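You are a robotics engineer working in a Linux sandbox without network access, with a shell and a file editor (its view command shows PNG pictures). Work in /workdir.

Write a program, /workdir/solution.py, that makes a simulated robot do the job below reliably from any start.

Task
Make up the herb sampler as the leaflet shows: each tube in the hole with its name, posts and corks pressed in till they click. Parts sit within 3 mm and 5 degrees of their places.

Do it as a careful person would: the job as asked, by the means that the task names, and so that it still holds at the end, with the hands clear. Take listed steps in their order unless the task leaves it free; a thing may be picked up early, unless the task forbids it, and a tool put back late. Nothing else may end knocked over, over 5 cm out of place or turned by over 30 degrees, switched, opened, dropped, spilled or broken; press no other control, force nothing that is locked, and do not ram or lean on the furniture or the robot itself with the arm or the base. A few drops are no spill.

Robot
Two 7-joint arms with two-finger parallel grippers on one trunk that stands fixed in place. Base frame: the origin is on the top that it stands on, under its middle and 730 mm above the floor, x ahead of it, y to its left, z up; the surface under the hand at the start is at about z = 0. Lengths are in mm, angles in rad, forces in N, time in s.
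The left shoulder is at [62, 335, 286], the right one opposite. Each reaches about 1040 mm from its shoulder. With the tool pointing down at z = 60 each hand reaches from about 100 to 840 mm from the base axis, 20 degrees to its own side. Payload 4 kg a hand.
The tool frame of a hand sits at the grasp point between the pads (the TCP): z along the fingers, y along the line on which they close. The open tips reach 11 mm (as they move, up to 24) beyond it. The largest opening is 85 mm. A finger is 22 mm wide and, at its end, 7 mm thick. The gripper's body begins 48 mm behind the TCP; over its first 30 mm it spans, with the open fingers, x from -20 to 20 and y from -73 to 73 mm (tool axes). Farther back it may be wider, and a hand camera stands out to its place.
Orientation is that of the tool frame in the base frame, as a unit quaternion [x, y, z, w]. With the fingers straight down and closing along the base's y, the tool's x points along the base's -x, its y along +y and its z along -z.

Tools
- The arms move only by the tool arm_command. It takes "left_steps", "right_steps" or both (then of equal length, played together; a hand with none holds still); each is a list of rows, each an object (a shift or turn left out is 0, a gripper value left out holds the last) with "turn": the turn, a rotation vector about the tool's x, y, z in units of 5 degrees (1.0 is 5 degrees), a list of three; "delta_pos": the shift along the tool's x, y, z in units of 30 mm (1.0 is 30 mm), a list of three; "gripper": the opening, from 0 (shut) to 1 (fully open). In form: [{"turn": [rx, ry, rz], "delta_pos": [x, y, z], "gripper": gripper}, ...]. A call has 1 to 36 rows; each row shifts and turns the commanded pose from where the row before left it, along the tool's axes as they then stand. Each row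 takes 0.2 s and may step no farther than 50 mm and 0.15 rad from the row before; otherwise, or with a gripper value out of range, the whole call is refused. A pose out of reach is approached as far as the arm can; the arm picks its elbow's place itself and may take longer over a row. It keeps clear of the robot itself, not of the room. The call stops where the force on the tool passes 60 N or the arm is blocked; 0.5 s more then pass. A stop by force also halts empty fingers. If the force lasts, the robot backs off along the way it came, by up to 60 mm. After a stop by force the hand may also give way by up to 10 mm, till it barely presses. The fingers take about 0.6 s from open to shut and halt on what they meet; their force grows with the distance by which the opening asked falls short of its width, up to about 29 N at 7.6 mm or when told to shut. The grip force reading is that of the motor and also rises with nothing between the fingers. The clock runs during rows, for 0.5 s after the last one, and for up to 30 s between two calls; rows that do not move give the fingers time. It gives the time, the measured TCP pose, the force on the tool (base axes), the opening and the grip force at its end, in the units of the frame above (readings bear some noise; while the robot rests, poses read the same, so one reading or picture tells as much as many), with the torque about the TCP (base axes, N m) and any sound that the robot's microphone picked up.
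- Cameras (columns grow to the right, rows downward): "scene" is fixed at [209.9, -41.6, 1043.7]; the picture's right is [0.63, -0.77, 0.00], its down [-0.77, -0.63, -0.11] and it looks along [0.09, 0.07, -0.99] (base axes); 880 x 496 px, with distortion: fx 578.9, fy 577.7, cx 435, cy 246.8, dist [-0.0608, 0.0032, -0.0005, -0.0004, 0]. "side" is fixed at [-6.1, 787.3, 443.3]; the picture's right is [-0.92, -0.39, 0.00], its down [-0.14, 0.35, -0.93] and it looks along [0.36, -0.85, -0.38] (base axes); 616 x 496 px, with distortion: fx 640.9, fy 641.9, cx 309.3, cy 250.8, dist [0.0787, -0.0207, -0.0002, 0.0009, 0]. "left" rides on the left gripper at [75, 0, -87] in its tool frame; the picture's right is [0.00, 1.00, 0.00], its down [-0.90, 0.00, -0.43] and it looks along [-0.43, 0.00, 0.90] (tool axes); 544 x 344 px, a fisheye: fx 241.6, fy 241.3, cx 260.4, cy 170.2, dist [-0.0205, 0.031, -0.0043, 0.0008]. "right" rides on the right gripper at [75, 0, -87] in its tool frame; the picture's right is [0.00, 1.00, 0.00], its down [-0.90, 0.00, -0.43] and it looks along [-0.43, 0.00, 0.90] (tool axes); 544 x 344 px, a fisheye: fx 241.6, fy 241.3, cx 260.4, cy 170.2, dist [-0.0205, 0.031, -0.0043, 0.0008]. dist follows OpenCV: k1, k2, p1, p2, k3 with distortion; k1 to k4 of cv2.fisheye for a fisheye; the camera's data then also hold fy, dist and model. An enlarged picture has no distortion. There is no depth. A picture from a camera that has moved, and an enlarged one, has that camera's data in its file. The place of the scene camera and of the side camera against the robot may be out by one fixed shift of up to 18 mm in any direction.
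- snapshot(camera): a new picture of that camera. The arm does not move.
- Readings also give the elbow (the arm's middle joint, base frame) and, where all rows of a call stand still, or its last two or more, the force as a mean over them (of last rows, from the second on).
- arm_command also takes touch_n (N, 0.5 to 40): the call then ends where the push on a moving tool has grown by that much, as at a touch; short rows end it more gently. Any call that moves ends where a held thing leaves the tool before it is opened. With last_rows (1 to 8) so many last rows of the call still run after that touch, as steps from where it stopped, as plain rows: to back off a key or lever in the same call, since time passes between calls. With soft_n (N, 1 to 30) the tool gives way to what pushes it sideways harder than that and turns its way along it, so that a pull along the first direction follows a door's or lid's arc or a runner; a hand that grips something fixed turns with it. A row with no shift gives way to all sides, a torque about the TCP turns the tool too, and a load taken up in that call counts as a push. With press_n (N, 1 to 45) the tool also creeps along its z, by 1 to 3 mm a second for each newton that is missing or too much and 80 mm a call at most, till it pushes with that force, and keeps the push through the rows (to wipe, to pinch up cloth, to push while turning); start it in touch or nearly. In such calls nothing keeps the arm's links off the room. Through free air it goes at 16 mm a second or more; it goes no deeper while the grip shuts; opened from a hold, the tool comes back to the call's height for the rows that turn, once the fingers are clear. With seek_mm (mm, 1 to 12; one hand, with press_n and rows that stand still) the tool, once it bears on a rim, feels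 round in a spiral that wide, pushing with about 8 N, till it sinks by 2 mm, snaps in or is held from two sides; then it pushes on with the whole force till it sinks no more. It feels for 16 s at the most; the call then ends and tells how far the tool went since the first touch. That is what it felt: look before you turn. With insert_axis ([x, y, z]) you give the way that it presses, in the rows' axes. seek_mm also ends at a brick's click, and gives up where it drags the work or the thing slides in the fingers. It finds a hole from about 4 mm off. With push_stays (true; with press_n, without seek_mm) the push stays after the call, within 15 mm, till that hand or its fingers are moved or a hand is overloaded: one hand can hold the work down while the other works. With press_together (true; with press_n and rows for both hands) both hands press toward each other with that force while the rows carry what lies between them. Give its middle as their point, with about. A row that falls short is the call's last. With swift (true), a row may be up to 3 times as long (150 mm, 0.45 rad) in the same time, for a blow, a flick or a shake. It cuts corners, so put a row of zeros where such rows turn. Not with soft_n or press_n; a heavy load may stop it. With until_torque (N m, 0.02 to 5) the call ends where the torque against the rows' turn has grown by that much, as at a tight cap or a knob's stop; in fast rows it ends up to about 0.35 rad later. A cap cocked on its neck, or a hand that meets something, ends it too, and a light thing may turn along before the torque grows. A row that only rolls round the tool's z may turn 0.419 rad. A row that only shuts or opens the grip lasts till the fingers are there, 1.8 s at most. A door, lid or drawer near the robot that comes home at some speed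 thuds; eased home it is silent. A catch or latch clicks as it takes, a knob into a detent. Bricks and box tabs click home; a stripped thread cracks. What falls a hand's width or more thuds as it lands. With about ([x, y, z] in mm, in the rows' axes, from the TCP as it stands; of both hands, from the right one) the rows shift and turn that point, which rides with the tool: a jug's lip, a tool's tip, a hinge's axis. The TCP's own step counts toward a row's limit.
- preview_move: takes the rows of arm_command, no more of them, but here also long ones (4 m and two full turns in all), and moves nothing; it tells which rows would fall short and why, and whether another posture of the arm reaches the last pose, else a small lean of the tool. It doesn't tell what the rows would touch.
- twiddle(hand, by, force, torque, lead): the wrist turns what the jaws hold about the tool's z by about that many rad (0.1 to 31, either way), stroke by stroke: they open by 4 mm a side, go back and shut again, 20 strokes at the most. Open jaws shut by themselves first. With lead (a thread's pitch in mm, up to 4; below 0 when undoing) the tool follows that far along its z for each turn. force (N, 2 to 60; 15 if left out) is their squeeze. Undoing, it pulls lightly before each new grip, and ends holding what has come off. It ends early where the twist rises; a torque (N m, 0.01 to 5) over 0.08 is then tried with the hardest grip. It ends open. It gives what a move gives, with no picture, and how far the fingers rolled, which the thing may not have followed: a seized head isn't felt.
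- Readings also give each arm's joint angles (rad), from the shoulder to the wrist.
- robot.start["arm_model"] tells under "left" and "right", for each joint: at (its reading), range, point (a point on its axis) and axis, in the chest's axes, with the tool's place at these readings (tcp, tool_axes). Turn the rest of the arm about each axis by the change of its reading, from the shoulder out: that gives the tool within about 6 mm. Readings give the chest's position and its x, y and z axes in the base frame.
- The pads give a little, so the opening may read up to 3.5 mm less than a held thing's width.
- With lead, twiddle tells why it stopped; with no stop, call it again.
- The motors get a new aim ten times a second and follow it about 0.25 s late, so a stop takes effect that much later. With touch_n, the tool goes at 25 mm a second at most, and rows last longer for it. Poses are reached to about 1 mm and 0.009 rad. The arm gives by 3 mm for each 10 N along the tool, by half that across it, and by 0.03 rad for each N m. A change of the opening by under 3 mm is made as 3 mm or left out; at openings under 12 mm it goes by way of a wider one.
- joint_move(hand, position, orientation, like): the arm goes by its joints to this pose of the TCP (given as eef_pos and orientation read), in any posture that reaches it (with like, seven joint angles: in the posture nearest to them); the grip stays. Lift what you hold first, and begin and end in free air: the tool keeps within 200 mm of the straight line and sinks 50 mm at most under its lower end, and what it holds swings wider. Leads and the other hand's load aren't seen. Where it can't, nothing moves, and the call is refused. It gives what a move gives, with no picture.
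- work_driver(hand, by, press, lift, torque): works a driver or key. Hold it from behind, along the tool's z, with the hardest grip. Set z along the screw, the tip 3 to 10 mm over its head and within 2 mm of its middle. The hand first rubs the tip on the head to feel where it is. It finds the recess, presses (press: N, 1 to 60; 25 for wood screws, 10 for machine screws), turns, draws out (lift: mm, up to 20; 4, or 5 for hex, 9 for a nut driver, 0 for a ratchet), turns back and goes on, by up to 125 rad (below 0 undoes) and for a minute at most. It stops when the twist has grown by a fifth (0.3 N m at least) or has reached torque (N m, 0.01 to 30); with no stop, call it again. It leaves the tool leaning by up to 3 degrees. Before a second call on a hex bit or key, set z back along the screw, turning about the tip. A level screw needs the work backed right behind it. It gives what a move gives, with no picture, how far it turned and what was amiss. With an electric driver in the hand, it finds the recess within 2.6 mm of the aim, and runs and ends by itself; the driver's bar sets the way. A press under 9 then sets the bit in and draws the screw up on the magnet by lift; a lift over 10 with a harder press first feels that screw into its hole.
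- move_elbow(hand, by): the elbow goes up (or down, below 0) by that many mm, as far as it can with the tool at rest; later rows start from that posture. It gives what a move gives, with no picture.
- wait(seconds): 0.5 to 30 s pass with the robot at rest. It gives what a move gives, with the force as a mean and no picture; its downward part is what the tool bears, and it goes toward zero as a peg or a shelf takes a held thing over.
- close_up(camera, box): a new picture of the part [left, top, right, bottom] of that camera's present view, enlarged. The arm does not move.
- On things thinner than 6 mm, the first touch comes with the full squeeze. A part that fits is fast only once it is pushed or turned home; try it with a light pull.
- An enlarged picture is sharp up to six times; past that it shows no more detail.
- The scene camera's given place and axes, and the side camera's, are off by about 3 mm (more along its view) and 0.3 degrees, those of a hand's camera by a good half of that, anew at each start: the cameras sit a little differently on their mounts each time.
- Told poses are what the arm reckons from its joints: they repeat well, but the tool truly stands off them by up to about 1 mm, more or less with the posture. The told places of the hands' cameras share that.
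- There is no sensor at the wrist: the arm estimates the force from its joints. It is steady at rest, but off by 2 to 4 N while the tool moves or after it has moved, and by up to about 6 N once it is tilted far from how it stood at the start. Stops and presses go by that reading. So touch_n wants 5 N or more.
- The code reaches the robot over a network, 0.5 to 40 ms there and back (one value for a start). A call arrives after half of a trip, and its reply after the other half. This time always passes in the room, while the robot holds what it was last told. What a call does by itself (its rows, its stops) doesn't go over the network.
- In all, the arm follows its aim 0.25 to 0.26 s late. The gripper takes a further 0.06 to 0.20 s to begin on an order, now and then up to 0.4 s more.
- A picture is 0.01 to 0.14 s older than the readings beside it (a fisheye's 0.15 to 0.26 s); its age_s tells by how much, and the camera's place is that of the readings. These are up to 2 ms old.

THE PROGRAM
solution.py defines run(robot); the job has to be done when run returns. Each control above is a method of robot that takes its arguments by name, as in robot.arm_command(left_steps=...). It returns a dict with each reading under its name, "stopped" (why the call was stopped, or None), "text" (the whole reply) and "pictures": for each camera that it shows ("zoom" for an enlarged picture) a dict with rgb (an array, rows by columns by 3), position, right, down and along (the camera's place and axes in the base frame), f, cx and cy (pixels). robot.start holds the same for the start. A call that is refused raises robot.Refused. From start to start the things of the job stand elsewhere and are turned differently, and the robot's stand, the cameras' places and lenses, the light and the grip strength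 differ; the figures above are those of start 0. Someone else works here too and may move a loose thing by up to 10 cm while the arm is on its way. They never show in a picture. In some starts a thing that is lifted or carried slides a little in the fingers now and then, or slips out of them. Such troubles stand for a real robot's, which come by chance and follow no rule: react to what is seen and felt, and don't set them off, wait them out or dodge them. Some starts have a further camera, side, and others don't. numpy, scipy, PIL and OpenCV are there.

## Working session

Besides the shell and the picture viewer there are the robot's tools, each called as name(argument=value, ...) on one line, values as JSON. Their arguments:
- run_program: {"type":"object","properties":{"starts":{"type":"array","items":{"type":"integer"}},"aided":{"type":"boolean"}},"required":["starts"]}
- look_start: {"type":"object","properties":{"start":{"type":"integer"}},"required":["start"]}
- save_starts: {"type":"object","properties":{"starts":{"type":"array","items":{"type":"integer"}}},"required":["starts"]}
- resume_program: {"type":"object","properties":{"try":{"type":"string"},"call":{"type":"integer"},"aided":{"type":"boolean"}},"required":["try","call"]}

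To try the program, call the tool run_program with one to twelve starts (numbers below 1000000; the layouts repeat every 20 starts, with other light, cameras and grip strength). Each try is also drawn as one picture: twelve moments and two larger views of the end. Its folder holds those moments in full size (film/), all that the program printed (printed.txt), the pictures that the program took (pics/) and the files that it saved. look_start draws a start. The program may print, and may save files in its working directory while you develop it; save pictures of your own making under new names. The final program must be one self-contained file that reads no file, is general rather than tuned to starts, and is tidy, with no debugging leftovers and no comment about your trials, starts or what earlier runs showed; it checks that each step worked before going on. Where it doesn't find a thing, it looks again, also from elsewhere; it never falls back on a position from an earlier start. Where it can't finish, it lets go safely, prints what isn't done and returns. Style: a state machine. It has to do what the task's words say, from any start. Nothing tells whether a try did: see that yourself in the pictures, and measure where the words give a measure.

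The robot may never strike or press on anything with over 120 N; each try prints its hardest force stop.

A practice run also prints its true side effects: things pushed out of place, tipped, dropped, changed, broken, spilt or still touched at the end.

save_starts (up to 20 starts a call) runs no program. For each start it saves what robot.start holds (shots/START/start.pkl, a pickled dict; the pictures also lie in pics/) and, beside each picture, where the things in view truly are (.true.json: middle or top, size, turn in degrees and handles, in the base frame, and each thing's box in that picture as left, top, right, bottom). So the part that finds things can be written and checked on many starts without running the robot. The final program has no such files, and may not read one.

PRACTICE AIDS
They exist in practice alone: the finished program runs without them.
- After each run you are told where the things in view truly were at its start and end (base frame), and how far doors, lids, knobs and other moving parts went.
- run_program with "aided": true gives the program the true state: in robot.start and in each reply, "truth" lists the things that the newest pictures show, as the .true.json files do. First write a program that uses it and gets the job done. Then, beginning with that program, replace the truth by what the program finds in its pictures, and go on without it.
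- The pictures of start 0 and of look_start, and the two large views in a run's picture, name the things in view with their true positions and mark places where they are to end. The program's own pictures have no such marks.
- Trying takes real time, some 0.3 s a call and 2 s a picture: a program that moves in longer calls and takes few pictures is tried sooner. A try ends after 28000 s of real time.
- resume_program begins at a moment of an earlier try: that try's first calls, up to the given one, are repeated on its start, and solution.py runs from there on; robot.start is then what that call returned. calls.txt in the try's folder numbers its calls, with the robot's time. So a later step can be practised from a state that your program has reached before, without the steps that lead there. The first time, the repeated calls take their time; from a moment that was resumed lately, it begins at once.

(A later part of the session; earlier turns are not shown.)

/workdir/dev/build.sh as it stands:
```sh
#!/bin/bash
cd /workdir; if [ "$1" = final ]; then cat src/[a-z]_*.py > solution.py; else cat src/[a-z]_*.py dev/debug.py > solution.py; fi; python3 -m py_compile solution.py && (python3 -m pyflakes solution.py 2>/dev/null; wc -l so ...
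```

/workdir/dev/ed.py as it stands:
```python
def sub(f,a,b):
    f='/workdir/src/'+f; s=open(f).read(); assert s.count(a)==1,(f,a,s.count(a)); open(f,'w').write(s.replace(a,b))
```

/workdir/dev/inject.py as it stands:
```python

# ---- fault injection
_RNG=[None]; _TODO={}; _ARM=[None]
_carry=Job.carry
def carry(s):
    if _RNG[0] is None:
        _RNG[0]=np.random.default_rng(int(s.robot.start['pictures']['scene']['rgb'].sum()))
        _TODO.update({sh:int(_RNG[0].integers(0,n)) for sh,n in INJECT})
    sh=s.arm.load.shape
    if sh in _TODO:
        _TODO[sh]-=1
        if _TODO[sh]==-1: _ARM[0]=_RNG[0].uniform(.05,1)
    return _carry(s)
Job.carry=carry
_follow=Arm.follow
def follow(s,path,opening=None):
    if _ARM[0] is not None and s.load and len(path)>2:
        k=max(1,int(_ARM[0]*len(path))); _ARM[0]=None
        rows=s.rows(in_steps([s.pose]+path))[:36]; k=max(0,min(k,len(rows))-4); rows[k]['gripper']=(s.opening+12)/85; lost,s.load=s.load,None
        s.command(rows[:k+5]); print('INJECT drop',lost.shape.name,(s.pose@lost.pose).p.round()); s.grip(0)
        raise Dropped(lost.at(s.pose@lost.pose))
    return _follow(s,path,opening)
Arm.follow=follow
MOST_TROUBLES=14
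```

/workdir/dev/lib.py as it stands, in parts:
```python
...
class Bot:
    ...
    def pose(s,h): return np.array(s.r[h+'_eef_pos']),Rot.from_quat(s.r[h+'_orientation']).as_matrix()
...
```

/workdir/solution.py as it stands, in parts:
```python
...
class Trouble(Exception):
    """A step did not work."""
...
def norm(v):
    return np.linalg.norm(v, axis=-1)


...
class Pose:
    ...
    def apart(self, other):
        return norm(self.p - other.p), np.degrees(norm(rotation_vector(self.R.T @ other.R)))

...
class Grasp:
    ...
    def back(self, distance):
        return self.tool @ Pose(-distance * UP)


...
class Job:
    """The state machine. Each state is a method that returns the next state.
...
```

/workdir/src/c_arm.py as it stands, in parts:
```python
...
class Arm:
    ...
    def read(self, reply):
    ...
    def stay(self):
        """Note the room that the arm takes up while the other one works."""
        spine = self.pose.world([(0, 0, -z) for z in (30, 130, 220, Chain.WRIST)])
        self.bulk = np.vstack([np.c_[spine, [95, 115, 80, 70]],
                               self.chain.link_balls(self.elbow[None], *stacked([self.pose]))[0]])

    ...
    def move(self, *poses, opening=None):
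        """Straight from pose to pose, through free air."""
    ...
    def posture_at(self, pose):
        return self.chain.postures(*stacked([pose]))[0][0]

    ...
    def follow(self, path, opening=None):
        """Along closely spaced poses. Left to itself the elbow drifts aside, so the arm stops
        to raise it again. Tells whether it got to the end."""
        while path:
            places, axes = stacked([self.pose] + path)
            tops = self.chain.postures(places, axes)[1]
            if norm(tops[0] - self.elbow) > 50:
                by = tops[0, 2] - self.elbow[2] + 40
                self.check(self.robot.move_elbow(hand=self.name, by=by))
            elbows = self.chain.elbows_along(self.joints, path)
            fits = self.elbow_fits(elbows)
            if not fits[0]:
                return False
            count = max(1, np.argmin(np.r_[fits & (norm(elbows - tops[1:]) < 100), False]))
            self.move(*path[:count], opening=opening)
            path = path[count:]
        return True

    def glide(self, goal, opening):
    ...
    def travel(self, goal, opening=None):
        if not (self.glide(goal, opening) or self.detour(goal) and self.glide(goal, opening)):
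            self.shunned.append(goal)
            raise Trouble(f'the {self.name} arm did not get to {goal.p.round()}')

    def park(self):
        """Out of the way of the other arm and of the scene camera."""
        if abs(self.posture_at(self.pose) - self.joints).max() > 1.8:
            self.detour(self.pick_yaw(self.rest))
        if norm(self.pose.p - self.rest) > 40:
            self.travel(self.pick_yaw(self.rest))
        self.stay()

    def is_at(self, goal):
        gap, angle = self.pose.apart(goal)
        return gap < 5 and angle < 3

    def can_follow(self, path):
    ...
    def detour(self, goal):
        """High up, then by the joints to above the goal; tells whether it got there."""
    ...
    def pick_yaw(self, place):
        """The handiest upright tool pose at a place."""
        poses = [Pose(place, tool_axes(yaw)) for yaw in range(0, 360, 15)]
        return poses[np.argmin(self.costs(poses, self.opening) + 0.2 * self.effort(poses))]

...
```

```bash
cd /workdir/runs && grep -B14 -A12 "fingers met" 037_start311/log.txt | cut -c1-170; echo ======; grep -B12 -A6 "did not get to" 037_start312/log.txt | cut -c1-170; echo ======; grep -B14 -A12 "did not get hold" 037_start313/log.txt | cut -c1-170
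```

```text
    feel 8N from [ 0.66 -0.28 22.87] to [ 0.76 -0.28  7.07] TOUCH
585 t692 c58 CHOOSE
585 t692 c58 PRESS
       heard: snap
       F [0.4, -1.4, 24.3]
    feel 26N from [-0.44  0.09 22.68] to [ 0.76  2.69 12.58] 
592 t701 c58 CHOOSE
    plan 11.9 right [ 478.2 -170.1   32.4] (-2,15) open 42 cork [ 468.7 -169.7   13.3] tilt 68.0 az -2 sc 0.48 herb None
592 t701 c58 APPROACH
    seen cork [ 466.3 -170.6   11.9] tilt 68.0 az -3 sc 0.59 moved [-2.5 -0.9 -1.4] 
    plan 11.3 right [ 475.8 -171.1   31. ] (-3,15) open 42 cork [ 466.3 -170.6   11.9] tilt 68.0 az -3 sc 0.48 herb None
598 t709 c59 GRASP
       F [-0.1, 0.7, -1.0]
    feel 10N from [ 8.53 -0.8  31.1 ] to [2.93 0.5  9.1 ] TOUCH
grasp: the fingers met something on the way to the cork
605 t716 c59 RECOVER
607 t718 c59 SURVEY
    cork [ 468.6 -169.7   13.2] tilt 68.0 az -1 sc 0.57 
625 t723 c64 CALIBRATE
    fix [-2.01  4.51 -9.45] [array([-2.17,  1.1 , -0.8 ]), array([ 1.29,  0.98, -0.04])] base [272.6 -58.5  21.2] tilt 0.0 az -89 sc 0.93 board [331.1 -60.1   5. ] tilt 0
625 t723 c64 CHOOSE
    plan 21.2 left [ 469.  -169.7   32.3] (-181,15) open 42 cork [ 468.6 -169.7   13.2] tilt 68.0 az -1 sc 0.57 herb None
625 t723 c66 APPROACH
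    seen cork [ 465.6 -171.2   12.3] tilt 68.0 az -3 sc 0.59 moved [-3.  -1.5 -0.9] 
    plan 21.1 left [ 466.  -171.2   31.4] (-183,15) open 42 cork [ 465.6 -171.2   12.3] tilt 68.0 az -3 sc 0.57 herb None
630 t738 c69 GRASP
       F [-0.9, -0.4, -0.5]
======
    plan 3.2 left [500.3 176.8  26.9] (90,45) open 32 post [500.3 159.4   9. ] tilt 90.0 az 90 sc 0.69 herb None
117 t158 c34 APPROACH
    seen post [500.9 159.9   8.5] tilt 90.0 az 90 sc 0.76 moved [ 0.6  0.6 -0.5] 
    plan 3.5 left [500.9 177.4  26.4] (-270,45) open 32 post [500.9 159.9   8.5] tilt 90.0 az 90 sc 0.69 herb None
143 t191 c35 GRASP
       F [0.0, 0.8, 2.2]
    feel 10N from [-1.19 21.88 22.45] to [0.41 0.98 0.15] 
152 t200 c35 CARRY
    placing 2.1 seat 0 [286.8  53.7  74.6] (-195,-45)
      refused joint_move it found no way there; nothing moved
      refused joint_move it found no way there; nothing moved
      refused joint_move it found no way there; nothing moved
carry: the left arm did not get to [287.  54. 150.]
161 t204 c35 RECOVER
161 t204 c35 SURVEY
      refused joint_move it found no way there; nothing moved
      refused joint_move it found no way there; nothing moved
      refused joint_move it found no way there; nothing moved
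    rail [391.3 -60.7  16. ] tilt 0.0 az -90 sc 0.91 
--
       left hand out of reach, approached as far as the arm can: row 1 (row 1: joint 1 at its end
       left hand out of reach, approached as far as the arm can: row 1 (row 1: joint 1 at its end
       left hand out of reach, approached as far as the arm can: row 1 (row 1: joint 1 at its end
       left hand out of reach, approached as far as the arm can: row 1 (row 1: joint 1 at its end
       left hand out of reach, approached as far as the arm can: row 1 (row 1: joint 1 at its end
       left hand out of reach, approached as far as the arm can: row 1 (row 1: joint 1 at its end
       left hand out of reach, approached as far as the arm can: row 1 (row 1: joint 1 at its end
       left hand out of reach, approached as far as the arm can: row 1 (row 1: joint 1 at its end
       left hand out of reach, approached as far as the arm can: row 1 (row 1: joint 1 at its end
      refused joint_move it found no way there; nothing moved
      refused joint_move it found no way there; nothing moved
      refused joint_move it found no way there; nothing moved
carry: the left arm did not get to [280.  42. 150.]
214 t256 c55 RECOVER
214 t256 c55 SURVEY
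      refused joint_move it found no way there; nothing moved
      refused joint_move it found no way there; nothing moved
      refused joint_move it found no way there; nothing moved
    rail [391.3 -60.7  16. ] tilt 0.0 az -90 sc 0.92 
======
    feel 8N from [-0.36  0.08 22.72] to [0.14 0.98 6.32] TOUCH
491 t586 c63 CHOOSE
491 t586 c63 PRESS
       heard: snap
       F [0.4, 0.9, 2.4]
    feel 26N from [-0.85 -0.98 21.48] to [ 0.35  1.02 12.88] TOUCH
499 t596 c63 CHOOSE
    plan 0.8 right [ 328.8 -162.3   45.3] (-150,-15) open 42 cork [ 324.9 -164.6   22.9] tilt 0.0 az 0 sc 0.70 herb None
499 t596 c64 APPROACH
    seen cork [ 324.5 -164.6   22.9] tilt 0.0 az 0 sc 0.67 moved [-0.4  0.   0.1] 
    plan 0.8 right [ 328.4 -162.3   45.3] (-150,-15) open 42 cork [ 324.5 -164.6   22.9] tilt 0.0 az 0 sc 0.70 herb None
505 t602 c65 GRASP
       F [1.2, 2.0, 1.7]
    feel 10N from [ 6.27  4.   30.06] to [ 0.47  0.1  -0.54] 
grasp: the fingers did not get hold of the cork
512 t611 c65 RECOVER
514 t613 c65 SURVEY
    cork [ 276.1 -246.6   22.9] tilt 0.0 az 0 sc 0.73 
    cork [ 301.9 -116.5   22.9] tilt 0.0 az 0 sc 0.68 
    cork [ 335.5 -286.8   14. ] tilt 90.0 az -84 sc 0.53 
532 t617 c70 CALIBRATE
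    fix [ -5.28  -2.84 -11.44] [array([-2.59,  0.07,  2.85]), array([-0.01, -1.01, -2.79])] base [269.8  89.   21.2] tilt 0.0 az -90 sc 0.95 board [330.2  89.3   5. ] til
532 t617 c70 CHOOSE
    plan 0.9 right [ 304.2 -112.6   45.3] (-120,-15) open 42 cork [ 301.9 -116.5   22.9] tilt 0.0 az 0 sc 0.68 herb None
532 t617 c70 APPROACH
    seen cork [ 301.6 -116.5   22.6] tilt 0.0 az 0 sc 0.72 moved [-0.3  0.1 -0.3] 
    plan 0.8 right [ 303.9 -112.5   45. ] (-120,-15) open 42 cork [ 301.6 -116.5   22.6] tilt 0.0 az 0 sc 0.68 herb None
```

```bash
cd /workdir/runs && for r in 037_start311 037_start316 037_start318; do grep -E "tube.*\[.*\].*\[" $r/log.txt | sed -E 's/tilt.*sc/sc/' | cut -c1-140 | head -10; echo; done
```

```text
    tube [260.1 255.3  67.6] sc 0.64 [40.  2. 40. 40. 25.]
    tube [260.7 195.5  67.5] sc 0.59 [39. 39. 39. 13. 39.]
    tube [331.2 136.2  67.5] sc 0.59 [16. 40. 40. 40. 40.]
    tube [330.6 196.   67.5] sc 0.58 [40. 40.  5. 40. 21.]
    tube [266.  139.   67.6] sc 0.53 [31. 15. 25. 31.  6.]
    seen tube [330.4 139.2  67.4] sc 0.66 moved [ 1.2 -1.5 -0.1] [19. 40. 40. 40. 40.]
    seen tube [330.5 199.1  67.7] sc 0.64 moved [ 1.9 -1.5  0.1] [40. 40.  3. 40. 21.]
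    seen tube [260.3 199.4  67.6] sc 0.66 moved [ 1.6 -0.6  0.1] [40. 40. 40. 13. 40.]
    seen tube [260.3 139.   67.5] sc 0.72 moved [-3.6 -4.5 -0.1] [40. 23. 25. 40.  2.]
    seen tube [260.8 259.3  67.8] sc 0.73 moved [ 2.6 -0.5  0.2] [40.  1. 40. 40. 24.]

    tube [210.2 360.   67.5] sc 0.68 [40.  3. 40. 40. 21.]
    tube [210.4 240.3  67.6] sc 0.67 [40. 23. 23. 40.  1.]
    tube [210.3 300.1  67.5] sc 0.64 [40. 40. 40.  8. 40.]
    tube [280.2 240.2  67.5] sc 0.63 [ 6. 40. 40. 40. 40.]
    tube [280.1 300.2  67.5] sc 0.61 [40. 40.  1. 40. 21.]
    tube [211.4 362.2  67.5] sc 0.68 [40.  3. 40. 40. 21.]
    tube [211.6 242.5  67.6] sc 0.67 [40. 23. 23. 40.  1.]
    tube [211.5 302.4  67.5] sc 0.64 [40. 40. 40.  8. 40.]
    tube [281.4 242.5  67.5] sc 0.63 [ 6. 40. 40. 40. 40.]
    tube [281.4 302.4  67.5] sc 0.61 [40. 40.  1. 40. 21.]

    tube [262.4 409.1  67.6] sc 0.69 [40.  3. 40. 40. 22.]
    tube [262.2 349.1  67.5] sc 0.60 [40. 40. 40. 18. 40.]
    tube [331.9 288.9  67.5] sc 0.59 [ 4. 40. 40. 40. 40.]
    tube [332.3 348.9  67.5] sc 0.58 [40. 40.  2. 40. 20.]
    tube [262.2 289.   67.5] sc 0.57 [38. 22. 24. 38.  2.]
    seen tube [329.4 350.4  67.6] sc 0.61 moved [-2.2  0.5  0.1] [40. 40.  1. 40. 25.]
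    seen tube [329.8 290.5  67.7] sc 0.62 moved [-1.5  0.7  0.2] [ 1. 40. 40. 40. 40.]
    seen tube [259.5 410.1  67.9] sc 0.71 moved [-2.3  0.1  0.3] [40.  1. 40. 40. 24.]
    seen tube [259.4 290.3  67.8] sc 0.71 moved [-2.1  0.3  0.3] [40. 24. 25. 40.  1.]
    seen tube [259.7 350.   67.8] sc 0.68 moved [-1.9  0.   0.3] [40. 40. 40.  3. 40.]
```

```bash
cd /workdir/runs && awk '/^9[0-9] |^10[0-9] /{p=1} p' 037_start312/log.txt | head -120 | uniq -c | cut -c1-175 | awk 'NR<=95'; awk '$1>=110 && $1<=240' 037_start312/arms.txt | awk '{printf "%s %s %s | %s %s %s | elb %s %s %s | %s %s %s %s %s %s %s\n",$1,$2,$3,$4,$5,$6,$11,$12,$13,$14,$15,$16,$17,$18,$19,$20}' | head -70
```

```text
      1 96 t131 c29 CHOOSE
      1     plan 25.7 right [ 254.2 -352.    38.3] (-192,-30) open 32 post [ 252.1 -351.6   18.8] tilt 90.0 az -12 sc 0.71 herb None
      1 96 t131 c31 APPROACH
      1     seen post [ 249.4 -351.5   19.1] tilt 90.0 az -12 sc 0.83 moved [-2.7  0.   0.3] 
      1     plan 25.7 right [ 251.4 -352.    38.5] (-192,-30) open 32 post [ 249.4 -351.5   19.1] tilt 90.0 az -12 sc 0.71 herb None
      1 101 t137 c33 GRASP
      1        F [1.6, -1.5, 1.4]
      1     feel 10N from [15.15 -2.84 27.15] to [ 0.35 -0.14  0.45] 
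      1 108 t146 c33 CARRY
      1     placing 6.9 seat None [500.3 156.9  28.9] (90,-30)
      1     load w17.6 [-0.83 -0.1   0.14] [-0.  -0.2 -0. ] sc 0.69 
      1 113 t153 c33 SET_DOWN
      1        F [-1.1, -1.2, -0.5]
      1     feel 7N from [ 0.6  -0.15 11.66] to [0.2  0.45 0.36] 
      1 117 t158 c33 CHOOSE
      1     plan 3.2 left [500.3 176.8  26.9] (90,45) open 32 post [500.3 159.4   9. ] tilt 90.0 az 90 sc 0.69 herb None
      1 117 t158 c34 APPROACH
      1     seen post [500.9 159.9   8.5] tilt 90.0 az 90 sc 0.76 moved [ 0.6  0.6 -0.5] 
      1     plan 3.5 left [500.9 177.4  26.4] (-270,45) open 32 post [500.9 159.9   8.5] tilt 90.0 az 90 sc 0.69 herb None
      1 143 t191 c35 GRASP
      1        F [0.0, 0.8, 2.2]
      1     feel 10N from [-1.19 21.88 22.45] to [0.41 0.98 0.15] 
      1 152 t200 c35 CARRY
      1     placing 2.1 seat 0 [286.8  53.7  74.6] (-195,-45)
      3       refused joint_move it found no way there; nothing moved
      1 carry: the left arm did not get to [287.  54. 150.]
      1 161 t204 c35 RECOVER
      1 161 t204 c35 SURVEY
      3       refused joint_move it found no way there; nothing moved
      1     rail [391.3 -60.7  16. ] tilt 0.0 az -90 sc 0.91 
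      1     tube [260.9 199.2  67.5] tilt 0.0 az 0 sc 0.58 [18. 18. 18. 13. 18.]
      1     tube [331.  139.4  67.5] tilt 0.0 az 0 sc 0.55 [14. 25. 25. 25. 25.]
      1     tube [330.7 199.2  67.5] tilt 0.0 az 0 sc 0.54 [29. 29.  5. 29. 13.]
      1     tube [264.  263.2  67.6] tilt 0.0 az 0 sc 0.53 [28.  3. 28. 28. 17.]
      1     tube [261.1 139.1  67.5] tilt 0.0 az 0 sc 0.47 [13.  9.  8. 13.  0.]
      1     cork [ 321.7 -260.8   22.9] tilt 0.0 az 0 sc 0.78 
      1     cork [ 336.8 -347.8   22.9] tilt 0.0 az 0 sc 0.73 
      1     cork [ 278.5 -225.8   22.9] tilt 0.0 az 0 sc 0.71 
      1     cork [ 394.2 -415.8   23. ] tilt 0.0 az 0 sc 0.68 
      1     cork [ 502.1 -396.    12.9] tilt 180.0 az 0 sc 0.62 
      1 182 t212 c55 CALIBRATE
      1     fix [ 8.23 -0.05 -8.47] [array([-0.72,  1.1 , -0.47]), array([ 0.32,  2.13, -0.9 ])] base [271.7 -60.8  21.1] tilt 0.0 az -90 sc 0.94 board [330.8 -61.    5. ] til
      1 182 t212 c55 CHOOSE
      1 182 t212 c55 CARRY
      1     placing 2.8 seat 0 [280.2  41.6  74.6] (-240,-45)
     13        left hand out of reach, approached as far as the arm can: row 1 (row 1: joint 1 at its end
      3       refused joint_move it found no way there; nothing moved
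      1 carry: the left arm did not get to [280.  42. 150.]
      1 214 t256 c55 RECOVER
      1 214 t256 c55 SURVEY
      3       refused joint_move it found no way there; nothing moved
      1     rail [391.3 -60.7  16. ] tilt 0.0 az -90 sc 0.92 
      1     tube [260.9 199.2  67.5] tilt 0.0 az 0 sc 0.58 [18. 18. 18. 11. 18.]
      1     tube [331.  139.4  67.5] tilt 0.0 az 0 sc 0.56 [14. 25. 25. 25. 25.]
      1     tube [330.6 199.3  67.5] tilt 0.0 az 0 sc 0.54 [29. 29.  4. 29. 14.]
      1     tube [264.  263.2  67.6] tilt 0.0 az 0 sc 0.53 [28.  5. 28. 28. 15.]
      1     tube [261.  139.2  67.5] tilt 0.0 az 0 sc 0.48 [13.  9.  8. 13.  0.]
      1     cork [ 321.7 -260.8   22.9] tilt 0.0 az 0 sc 0.78 
      1     cork [ 336.8 -347.8   22.9] tilt 0.0 az 0 sc 0.72 
      1     cork [ 278.5 -225.8   22.9] tilt 0.0 az 0 sc 0.71 
      1     cork [ 394.2 -415.8   23. ] tilt 0.0 az 0 sc 0.67 
      1     cork [ 502.1 -396.    12.9] tilt 180.0 az -0 sc 0.61 
      1 236 t265 c74 CALIBRATE
      1     fix [ 8.23 -0.05 -8.47] [array([-0.72,  1.1 , -0.47]), array([ 0.32,  2.13, -0.9 ])] base [271.7 -60.8  21.1] tilt 0.0 az -90 sc 0.94 board [330.8 -61.    5. ] til
      1 236 t265 c74 CHOOSE
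      1 236 t265 c74 CARRY
      1     placing 4.1 seat 0 [258.4  44.4  74.6] (45,-45)
      1     load w17.6 [1.37 0.37 0.42] [ 0.1  0.7 -0.1] sc 0.66 
      1 247 t300 c74 INSERT
      1     rack [-2.04  0.37  0.  ] 0.26 deg sc 0.91
      1        F [-1.9, 0.2, 2.3]
      1     feel 10N from [ 0.41 -0.63 21.39] to [-0.09 -0.93  6.79] TOUCH
      1 255 t309 c74 CHOOSE
      1 255 t309 c74 PRESS
      1        F [-0.1, 0.5, 2.0]
      1     feel 24N from [-0.48  0.31 22.19] to [-0.38 -0.39 13.89] TOUCH
      1 263 t319 c74 CHOOSE
      1     plan 25.4 right [282.2  50.3  68.8] (-210,-38) open 32 post [269.6  57.6  56.1] tilt 180.0 az -90 sc 0.66 herb None
      1 263 t319 c76 APPROACH
      1     seen post [269.8  56.5  55.9] tilt 180.0 az -90 sc 0.57 moved [ 0.2 -1.1 -0.3] 
      1     plan 25.2 right [282.5  49.2  68.5] (-210,-38) open 32 post [269.8  56.5  55.9] tilt 180.0 az -90 sc 0.66 herb None
      1 271 t332 c79 GRASP
      1        F [0.4, -2.5, 2.2]
      1     feel 10N from [ 16.93 -10.09  24.96] to [-0.27 -0.09  0.16] 
      1     rack [ 0.17 -1.67  0.  ] 0.43 deg sc 0.83
      1 279 t341 c79 CARRY
      1     placing 9.7 seat None [500.  266.5  23.4] (-90,52)
      1     load w18.1 [-0.39  0.41 -0.61] [ 0.  -0.1 -0. ] sc 0.61 
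      1 288 t353 c79 SET_DOWN
      1        F [-3.4, -3.2, 2.0]
      1     feel 7N from [-0.2  -0.22 12.47] to [ 0.1  -0.12  1.27] 
      1 292 t358 c79 CHOOSE
      1     plan 3.7 left [500.  298.1  25.6] (90,52) open 32 post [500.  279.4   9. ] tilt 90.0 az 90 sc 0.61 herb None
      1 292 t358 c80 APPROACH
      1     seen post [494.5 279.7   8.7] tilt 90.0 az 90 sc 0.76 moved [-5.6  0.3 -0.3] 
110 arm_command 14 | 377.8 458.7 300.9 | elb 125.0 293.0 700.0 | 0.639 0.164 1.203 1.801 -0.161 1.283 -0.707
111 arm_command 1 | 377.7 458.7 300.9 | elb 125.0 293.0 700.0 | 0.639 0.164 1.203 1.801 -0.161 1.283 -0.707
112 wait 0 | 377.7 458.7 300.9 | elb 125.0 293.0 700.0 | 0.639 0.164 1.203 1.801 -0.161 1.283 -0.707
114 arm_command 1 | 377.7 458.7 300.9 | elb 125.0 293.0 700.0 | 0.639 0.164 1.203 1.801 -0.161 1.283 -0.707
115 arm_command 8 | 377.7 458.7 300.9 | elb 125.0 293.0 700.0 | 0.639 0.164 1.203 1.801 -0.161 1.283 -0.707
116 arm_command 1 | 377.7 458.7 300.9 | elb 125.0 293.0 700.0 | 0.639 0.164 1.203 1.801 -0.161 1.283 -0.707
117 arm_command 2 | 377.8 458.7 300.9 | elb 125.0 293.0 700.0 | 0.639 0.164 1.203 1.801 -0.161 1.283 -0.707
119 move_elbow 0 | 377.7 458.7 300.9 | elb 125.0 293.0 700.0 | 0.639 0.164 1.203 1.801 -0.161 1.283 -0.707
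120 arm_command 6 | 377.8 458.7 300.9 | elb 125.0 293.0 700.0 | 0.639 0.164 1.203 1.801 -0.161 1.283 -0.707
121 arm_command 15 | 377.7 458.7 300.9 | elb 125.0 293.0 700.0 | 0.639 0.164 1.203 1.801 -0.161 1.283 -0.707
122 arm_command 1 | 377.7 458.7 300.9 | elb 125.0 293.0 700.0 | 0.639 0.164 1.203 1.801 -0.161 1.283 -0.707
124 move_elbow 0 | 377.7 458.7 300.9 | elb 125.0 293.0 700.0 | 0.639 0.164 1.203 1.801 -0.161 1.283 -0.707
125 arm_command 13 | 447.9 324.0 300.6 | elb 34.0 419.0 696.0 | 1.19 -0.234 1.129 2.065 0.124 0.75 0.22
126 move_elbow 0 | 447.2 324.9 300.6 | elb 32.0 394.0 700.9 | 1.031 -0.178 1.033 2.066 0.009 0.747 0.339
127 arm_command 3 | 463.3 290.6 301.4 | elb 54.9 434.0 694.0 | 1.421 -0.264 1.426 2.051 -0.152 0.723 0.848
128 move_elbow 0 | 463.3 291.1 301.2 | elb 54.9 399.1 701.0 | 1.347 -0.18 1.438 2.053 -0.311 0.75 1.009
129 arm_command 1 | 468.0 281.3 301.2 | elb 69.9 426.0 696.0 | 1.548 -0.246 1.62 2.025 -0.309 0.773 1.121
130 move_elbow 0 | 468.1 281.6 301.4 | elb 71.9 402.1 700.9 | 1.559 -0.185 1.689 2.023 -0.408 0.805 1.222
131 arm_command 1 | 474.0 272.0 300.3 | elb 87.1 446.1 690.1 | 1.689 -0.3 1.751 1.997 -0.332 0.796 1.262
132 move_elbow 0 | 473.9 271.6 300.5 | elb 90.1 400.1 700.2 | 1.794 -0.192 1.967 1.997 -0.506 0.86 1.442
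133 arm_command 1 | 478.4 260.8 301.2 | elb 109.0 441.1 689.0 | 1.868 -0.304 1.963 1.944 -0.426 0.881 1.464
134 move_elbow 0 | 478.4 261.2 301.2 | elb 113.0 404.1 697.0 | 2.023 -0.227 2.211 1.941 -0.552 0.944 1.592
135 arm_command 1 | 484.3 250.0 301.2 | elb 134.2 432.3 688.0 | 2.079 -0.314 2.213 1.887 -0.511 0.981 1.648
136 move_elbow 0 | 484.4 250.3 301.1 | elb 137.1 417.0 690.8 | 2.154 -0.286 2.327 1.885 -0.56 1.007 1.696
137 arm_command 2 | 495.4 230.0 301.0 | elb 188.0 462.9 664.0 | 2.25 -0.463 2.307 1.737 -0.461 1.121 1.772
138 move_elbow 0 | 495.4 229.9 300.9 | elb 193.0 419.0 675.9 | 2.442 -0.394 2.613 1.733 -0.599 1.196 1.902
139 arm_command 1 | 500.5 219.7 300.9 | elb 217.9 441.0 659.8 | 2.442 -0.485 2.534 1.648 -0.532 1.251 1.92
140 move_elbow 0 | 500.4 219.3 300.9 | elb 220.9 422.2 663.9 | 2.529 -0.461 2.67 1.644 -0.592 1.288 1.974
141 arm_command 6 | 500.0 218.2 69.3 | elb 336.0 519.0 542.0 | 2.491 -0.923 2.588 1.854 -0.503 0.731 2.243
142 wait 0 | 500.2 218.4 69.9 | elb 334.7 518.0 543.0 | 2.492 -0.92 2.59 1.855 -0.503 0.73 2.241
145 move_elbow 0 | 500.4 218.4 69.9 | elb 350.9 453.9 564.0 | 2.683 -0.852 2.892 1.848 -0.773 0.871 2.477
146 arm_command 1 | 500.1 219.3 69.8 | elb 349.1 460.9 562.9 | 2.66 -0.855 2.868 1.855 -0.766 0.855 2.475
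147 move_elbow 0 | 500.9 219.8 69.4 | elb 351.7 450.1 564.8 | 2.697 -0.848 2.922 1.852 -0.803 0.883 2.505
148 arm_command 1 | 501.0 219.6 69.5 | elb 351.1 453.0 565.0 | 2.684 -0.85 2.899 1.848 -0.778 0.871 2.475
149 arm_command 1 | 499.7 199.3 48.9 | elb 360.0 472.0 545.1 | 2.646 -0.913 2.777 1.874 -0.74 0.74 2.45
150 arm_command 8 | 501.3 178.4 26.6 | elb 370.9 502.0 511.9 | 2.587 -1.011 2.611 1.878 -0.6 0.59 2.327
151 arm_command 1 | 501.3 178.5 26.5 | elb 370.9 502.0 511.9 | 2.587 -1.011 2.611 1.878 -0.6 0.59 2.327
152 arm_command 1 | 501.4 179.2 71.4 | elb 346.1 493.3 548.0 | 2.571 -0.908 2.585 1.887 -0.576 0.661 2.241
157 arm_command 6 | 501.8 178.4 329.6 | elb 211.0 426.9 667.0 | 2.478 -0.449 2.463 1.62 -0.539 1.239 1.801
159 arm_command 6 | 501.9 179.1 330.4 | elb 243.0 356.0 664.1 | 2.915 -0.464 2.307 1.335 0.342 1.487 0.986
162 arm_command 1 | 502.1 179.4 329.7 | elb 243.0 356.0 664.1 | 2.911 -0.463 2.307 1.339 0.339 1.482 0.99
164 arm_command 1 | 502.4 179.2 330.5 | elb 246.7 358.9 661.8 | 2.904 -0.476 2.279 1.326 0.358 1.501 0.974
168 move_elbow 0 | 502.4 179.2 330.6 | elb 230.2 331.0 671.0 | 3.037 -0.424 2.531 1.323 0.241 1.475 1.079
169 arm_command 8 | 380.2 458.7 329.2 | elb 92.9 349.9 705.1 | 2.15 -0.091 2.546 1.709 0.049 1.358 0.908
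170 arm_command 1 | 379.0 460.6 301.2 | elb 96.9 357.0 703.9 | 2.133 -0.112 2.525 1.785 0.066 1.267 0.901
185 arm_command 1 | 378.6 460.7 260.6 | elb 109.0 369.0 701.9 | 2.196 -0.152 2.58 1.881 0.089 1.134 0.878
186 arm_command 12 | 280.4 41.6 261.8 | elb 209.9 327.9 679.1 | 3.063 -0.379 1.878 1.836 0.38 1.215 -0.258
187 move_elbow 0 | 280.8 41.8 261.9 | elb 209.9 327.9 679.1 | 3.063 -0.377 1.878 1.834 0.38 1.213 -0.257
188 arm_command 1 | 280.7 42.8 261.5 | elb 306.8 338.0 626.8 | 3.061 -0.642 1.593 1.794 0.623 1.422 -0.559
189 move_elbow 0 | 280.6 42.9 261.6 | elb 294.0 336.9 635.1 | 3.06 -0.606 1.634 1.796 0.59 1.396 -0.518
190 arm_command 2 | 281.3 42.2 262.5 | elb 293.8 336.8 636.0 | 3.061 -0.604 1.637 1.791 0.588 1.398 -0.522
191 move_elbow 0 | 281.3 42.2 262.5 | elb 293.8 336.8 636.0 | 3.061 -0.604 1.637 1.791 0.588 1.398 -0.522
192 arm_command 3 | 282.7 42.7 262.4 | elb 295.0 337.0 635.0 | 3.061 -0.606 1.639 1.789 0.59 1.398 -0.52
193 move_elbow 0 | 282.7 42.7 262.4 | elb 295.0 337.0 635.0 | 3.061 -0.606 1.637 1.789 0.59 1.398 -0.52
194 arm_command 3 | 282.6 42.7 262.4 | elb 295.0 337.0 635.0 | 3.061 -0.606 1.637 1.789 0.59 1.398 -0.52
195 move_elbow 0 | 282.7 42.7 262.4 | elb 295.0 337.0 635.0 | 3.061 -0.606 1.637 1.789 0.59 1.398 -0.52
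196 arm_command 4 | 282.7 42.7 262.4 | elb 295.0 337.0 635.0 | 3.061 -0.606 1.637 1.789 0.59 1.398 -0.52
197 move_elbow 0 | 282.6 42.7 262.4 | elb 295.0 337.0 635.0 | 3.061 -0.606 1.637 1.789 0.59 1.398 -0.52
198 arm_command 5 | 282.7 42.7 262.4 | elb 295.0 337.0 635.0 | 3.061 -0.606 1.637 1.789 0.59 1.398 -0.52
199 move_elbow 0 | 282.6 42.7 262.4 | elb 295.0 337.0 635.0 | 3.061 -0.606 1.637 1.789 0.59 1.398 -0.52
200 arm_command 6 | 282.7 42.7 262.4 | elb 295.0 337.0 635.0 | 3.061 -0.606 1.637 1.789 0.59 1.398 -0.52
201 move_elbow 0 | 282.6 42.7 262.4 | elb 295.0 337.0 635.0 | 3.061 -0.606 1.637 1.789 0.59 1.398 -0.52
202 arm_command 6 | 282.6 42.7 262.4 | elb 295.0 337.0 635.0 | 3.061 -0.606 1.637 1.789 0.59 1.398 -0.52
203 arm_command 6 | 282.7 42.7 262.4 | elb 295.0 337.0 635.0 | 3.061 -0.606 1.637 1.789 0.59 1.398 -0.52
204 move_elbow 0 | 282.6 42.7 262.4 | elb 295.0 337.0 635.0 | 3.061 -0.606 1.637 1.789 0.59 1.398 -0.52
205 arm_command 6 | 283.3 43.6 262.4 | elb 294.7 338.1 635.1 | 3.058 -0.606 1.637 1.789 0.592 1.398 -0.518
206 arm_command 6 | 283.3 43.5 262.4 | elb 294.7 338.1 635.1 | 3.058 -0.606 1.637 1.789 0.592 1.398 -0.518
207 move_elbow 0 | 283.3 43.5 262.4 | elb 294.7 338.1 635.1 | 3.058 -0.606 1.637 1.789 0.592 1.398 -0.518
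208 arm_command 6 | 283.3 43.5 262.4 | elb 294.7 338.1 635.1 | 3.058 -0.606 1.637 1.789 0.592 1.398 -0.518
209 arm_command 6 | 283.3 43.5 262.4 | elb 294.7 338.1 635.1 | 3.058 -0.606 1.637 1.789 0.592 1.398 -0.518
```

```bash
cd /workdir && cat > /tmp/e.py <<'E'
exec(open('/workdir/dev/ed.py').read())
sub('c_arm.py','''        if abs(self.posture_at(self.pose) - self.joints).max() > 1.8:
            self.detour(self.pick_yaw(self.rest))
        if norm(self.pose.p - self.rest) > 40:
            self.travel(self.pick_yaw(self.rest))
        self.stay()
''','''        self.untwist()
        if norm(self.pose.p - self.rest) > 40:
            self.travel(self.pick_yaw(self.rest))
            self.untwist()
        self.stay()

    def untwist(self):
        """Past a dead point the arm can come into a mirrored posture: swing it back."""
        if abs(self.posture_at(self.pose) - self.joints).max() > 1.8:
            self.detour(self.pick_yaw(self.rest))
''')
sub('c_arm.py','''            self.move(*path[:count], opening=opening)
''','''            self.move(*path[:count], opening=opening)
            if not self.is_at(path[count - 1], 4):
                return False
''')
sub('c_arm.py','''    def is_at(self, goal):
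        gap, angle = self.pose.apart(goal)
        return gap < 5 and angle < 3
''','''    def is_at(self, goal, slack=1):
        gap, angle = self.pose.apart(goal)
        return gap < 5 * slack and angle < 3 * slack
''')
E
python3 /tmp/e.py; dev/build.sh; echo "INJECT=((TUBE,3),)" >> solution.py; cat dev/inject.py >> solution.py; cat >> solution.py <<'E'
_su=Job.set_up
def set_up(s):
    if s.troubles==0 and int(s.robot.start['pictures']['scene']['rgb'].sum())%2==0: raise Trouble('INJECT by hand')
    return _su(s)
Job.set_up=set_up
E
```

```text
2001 solution.py
```

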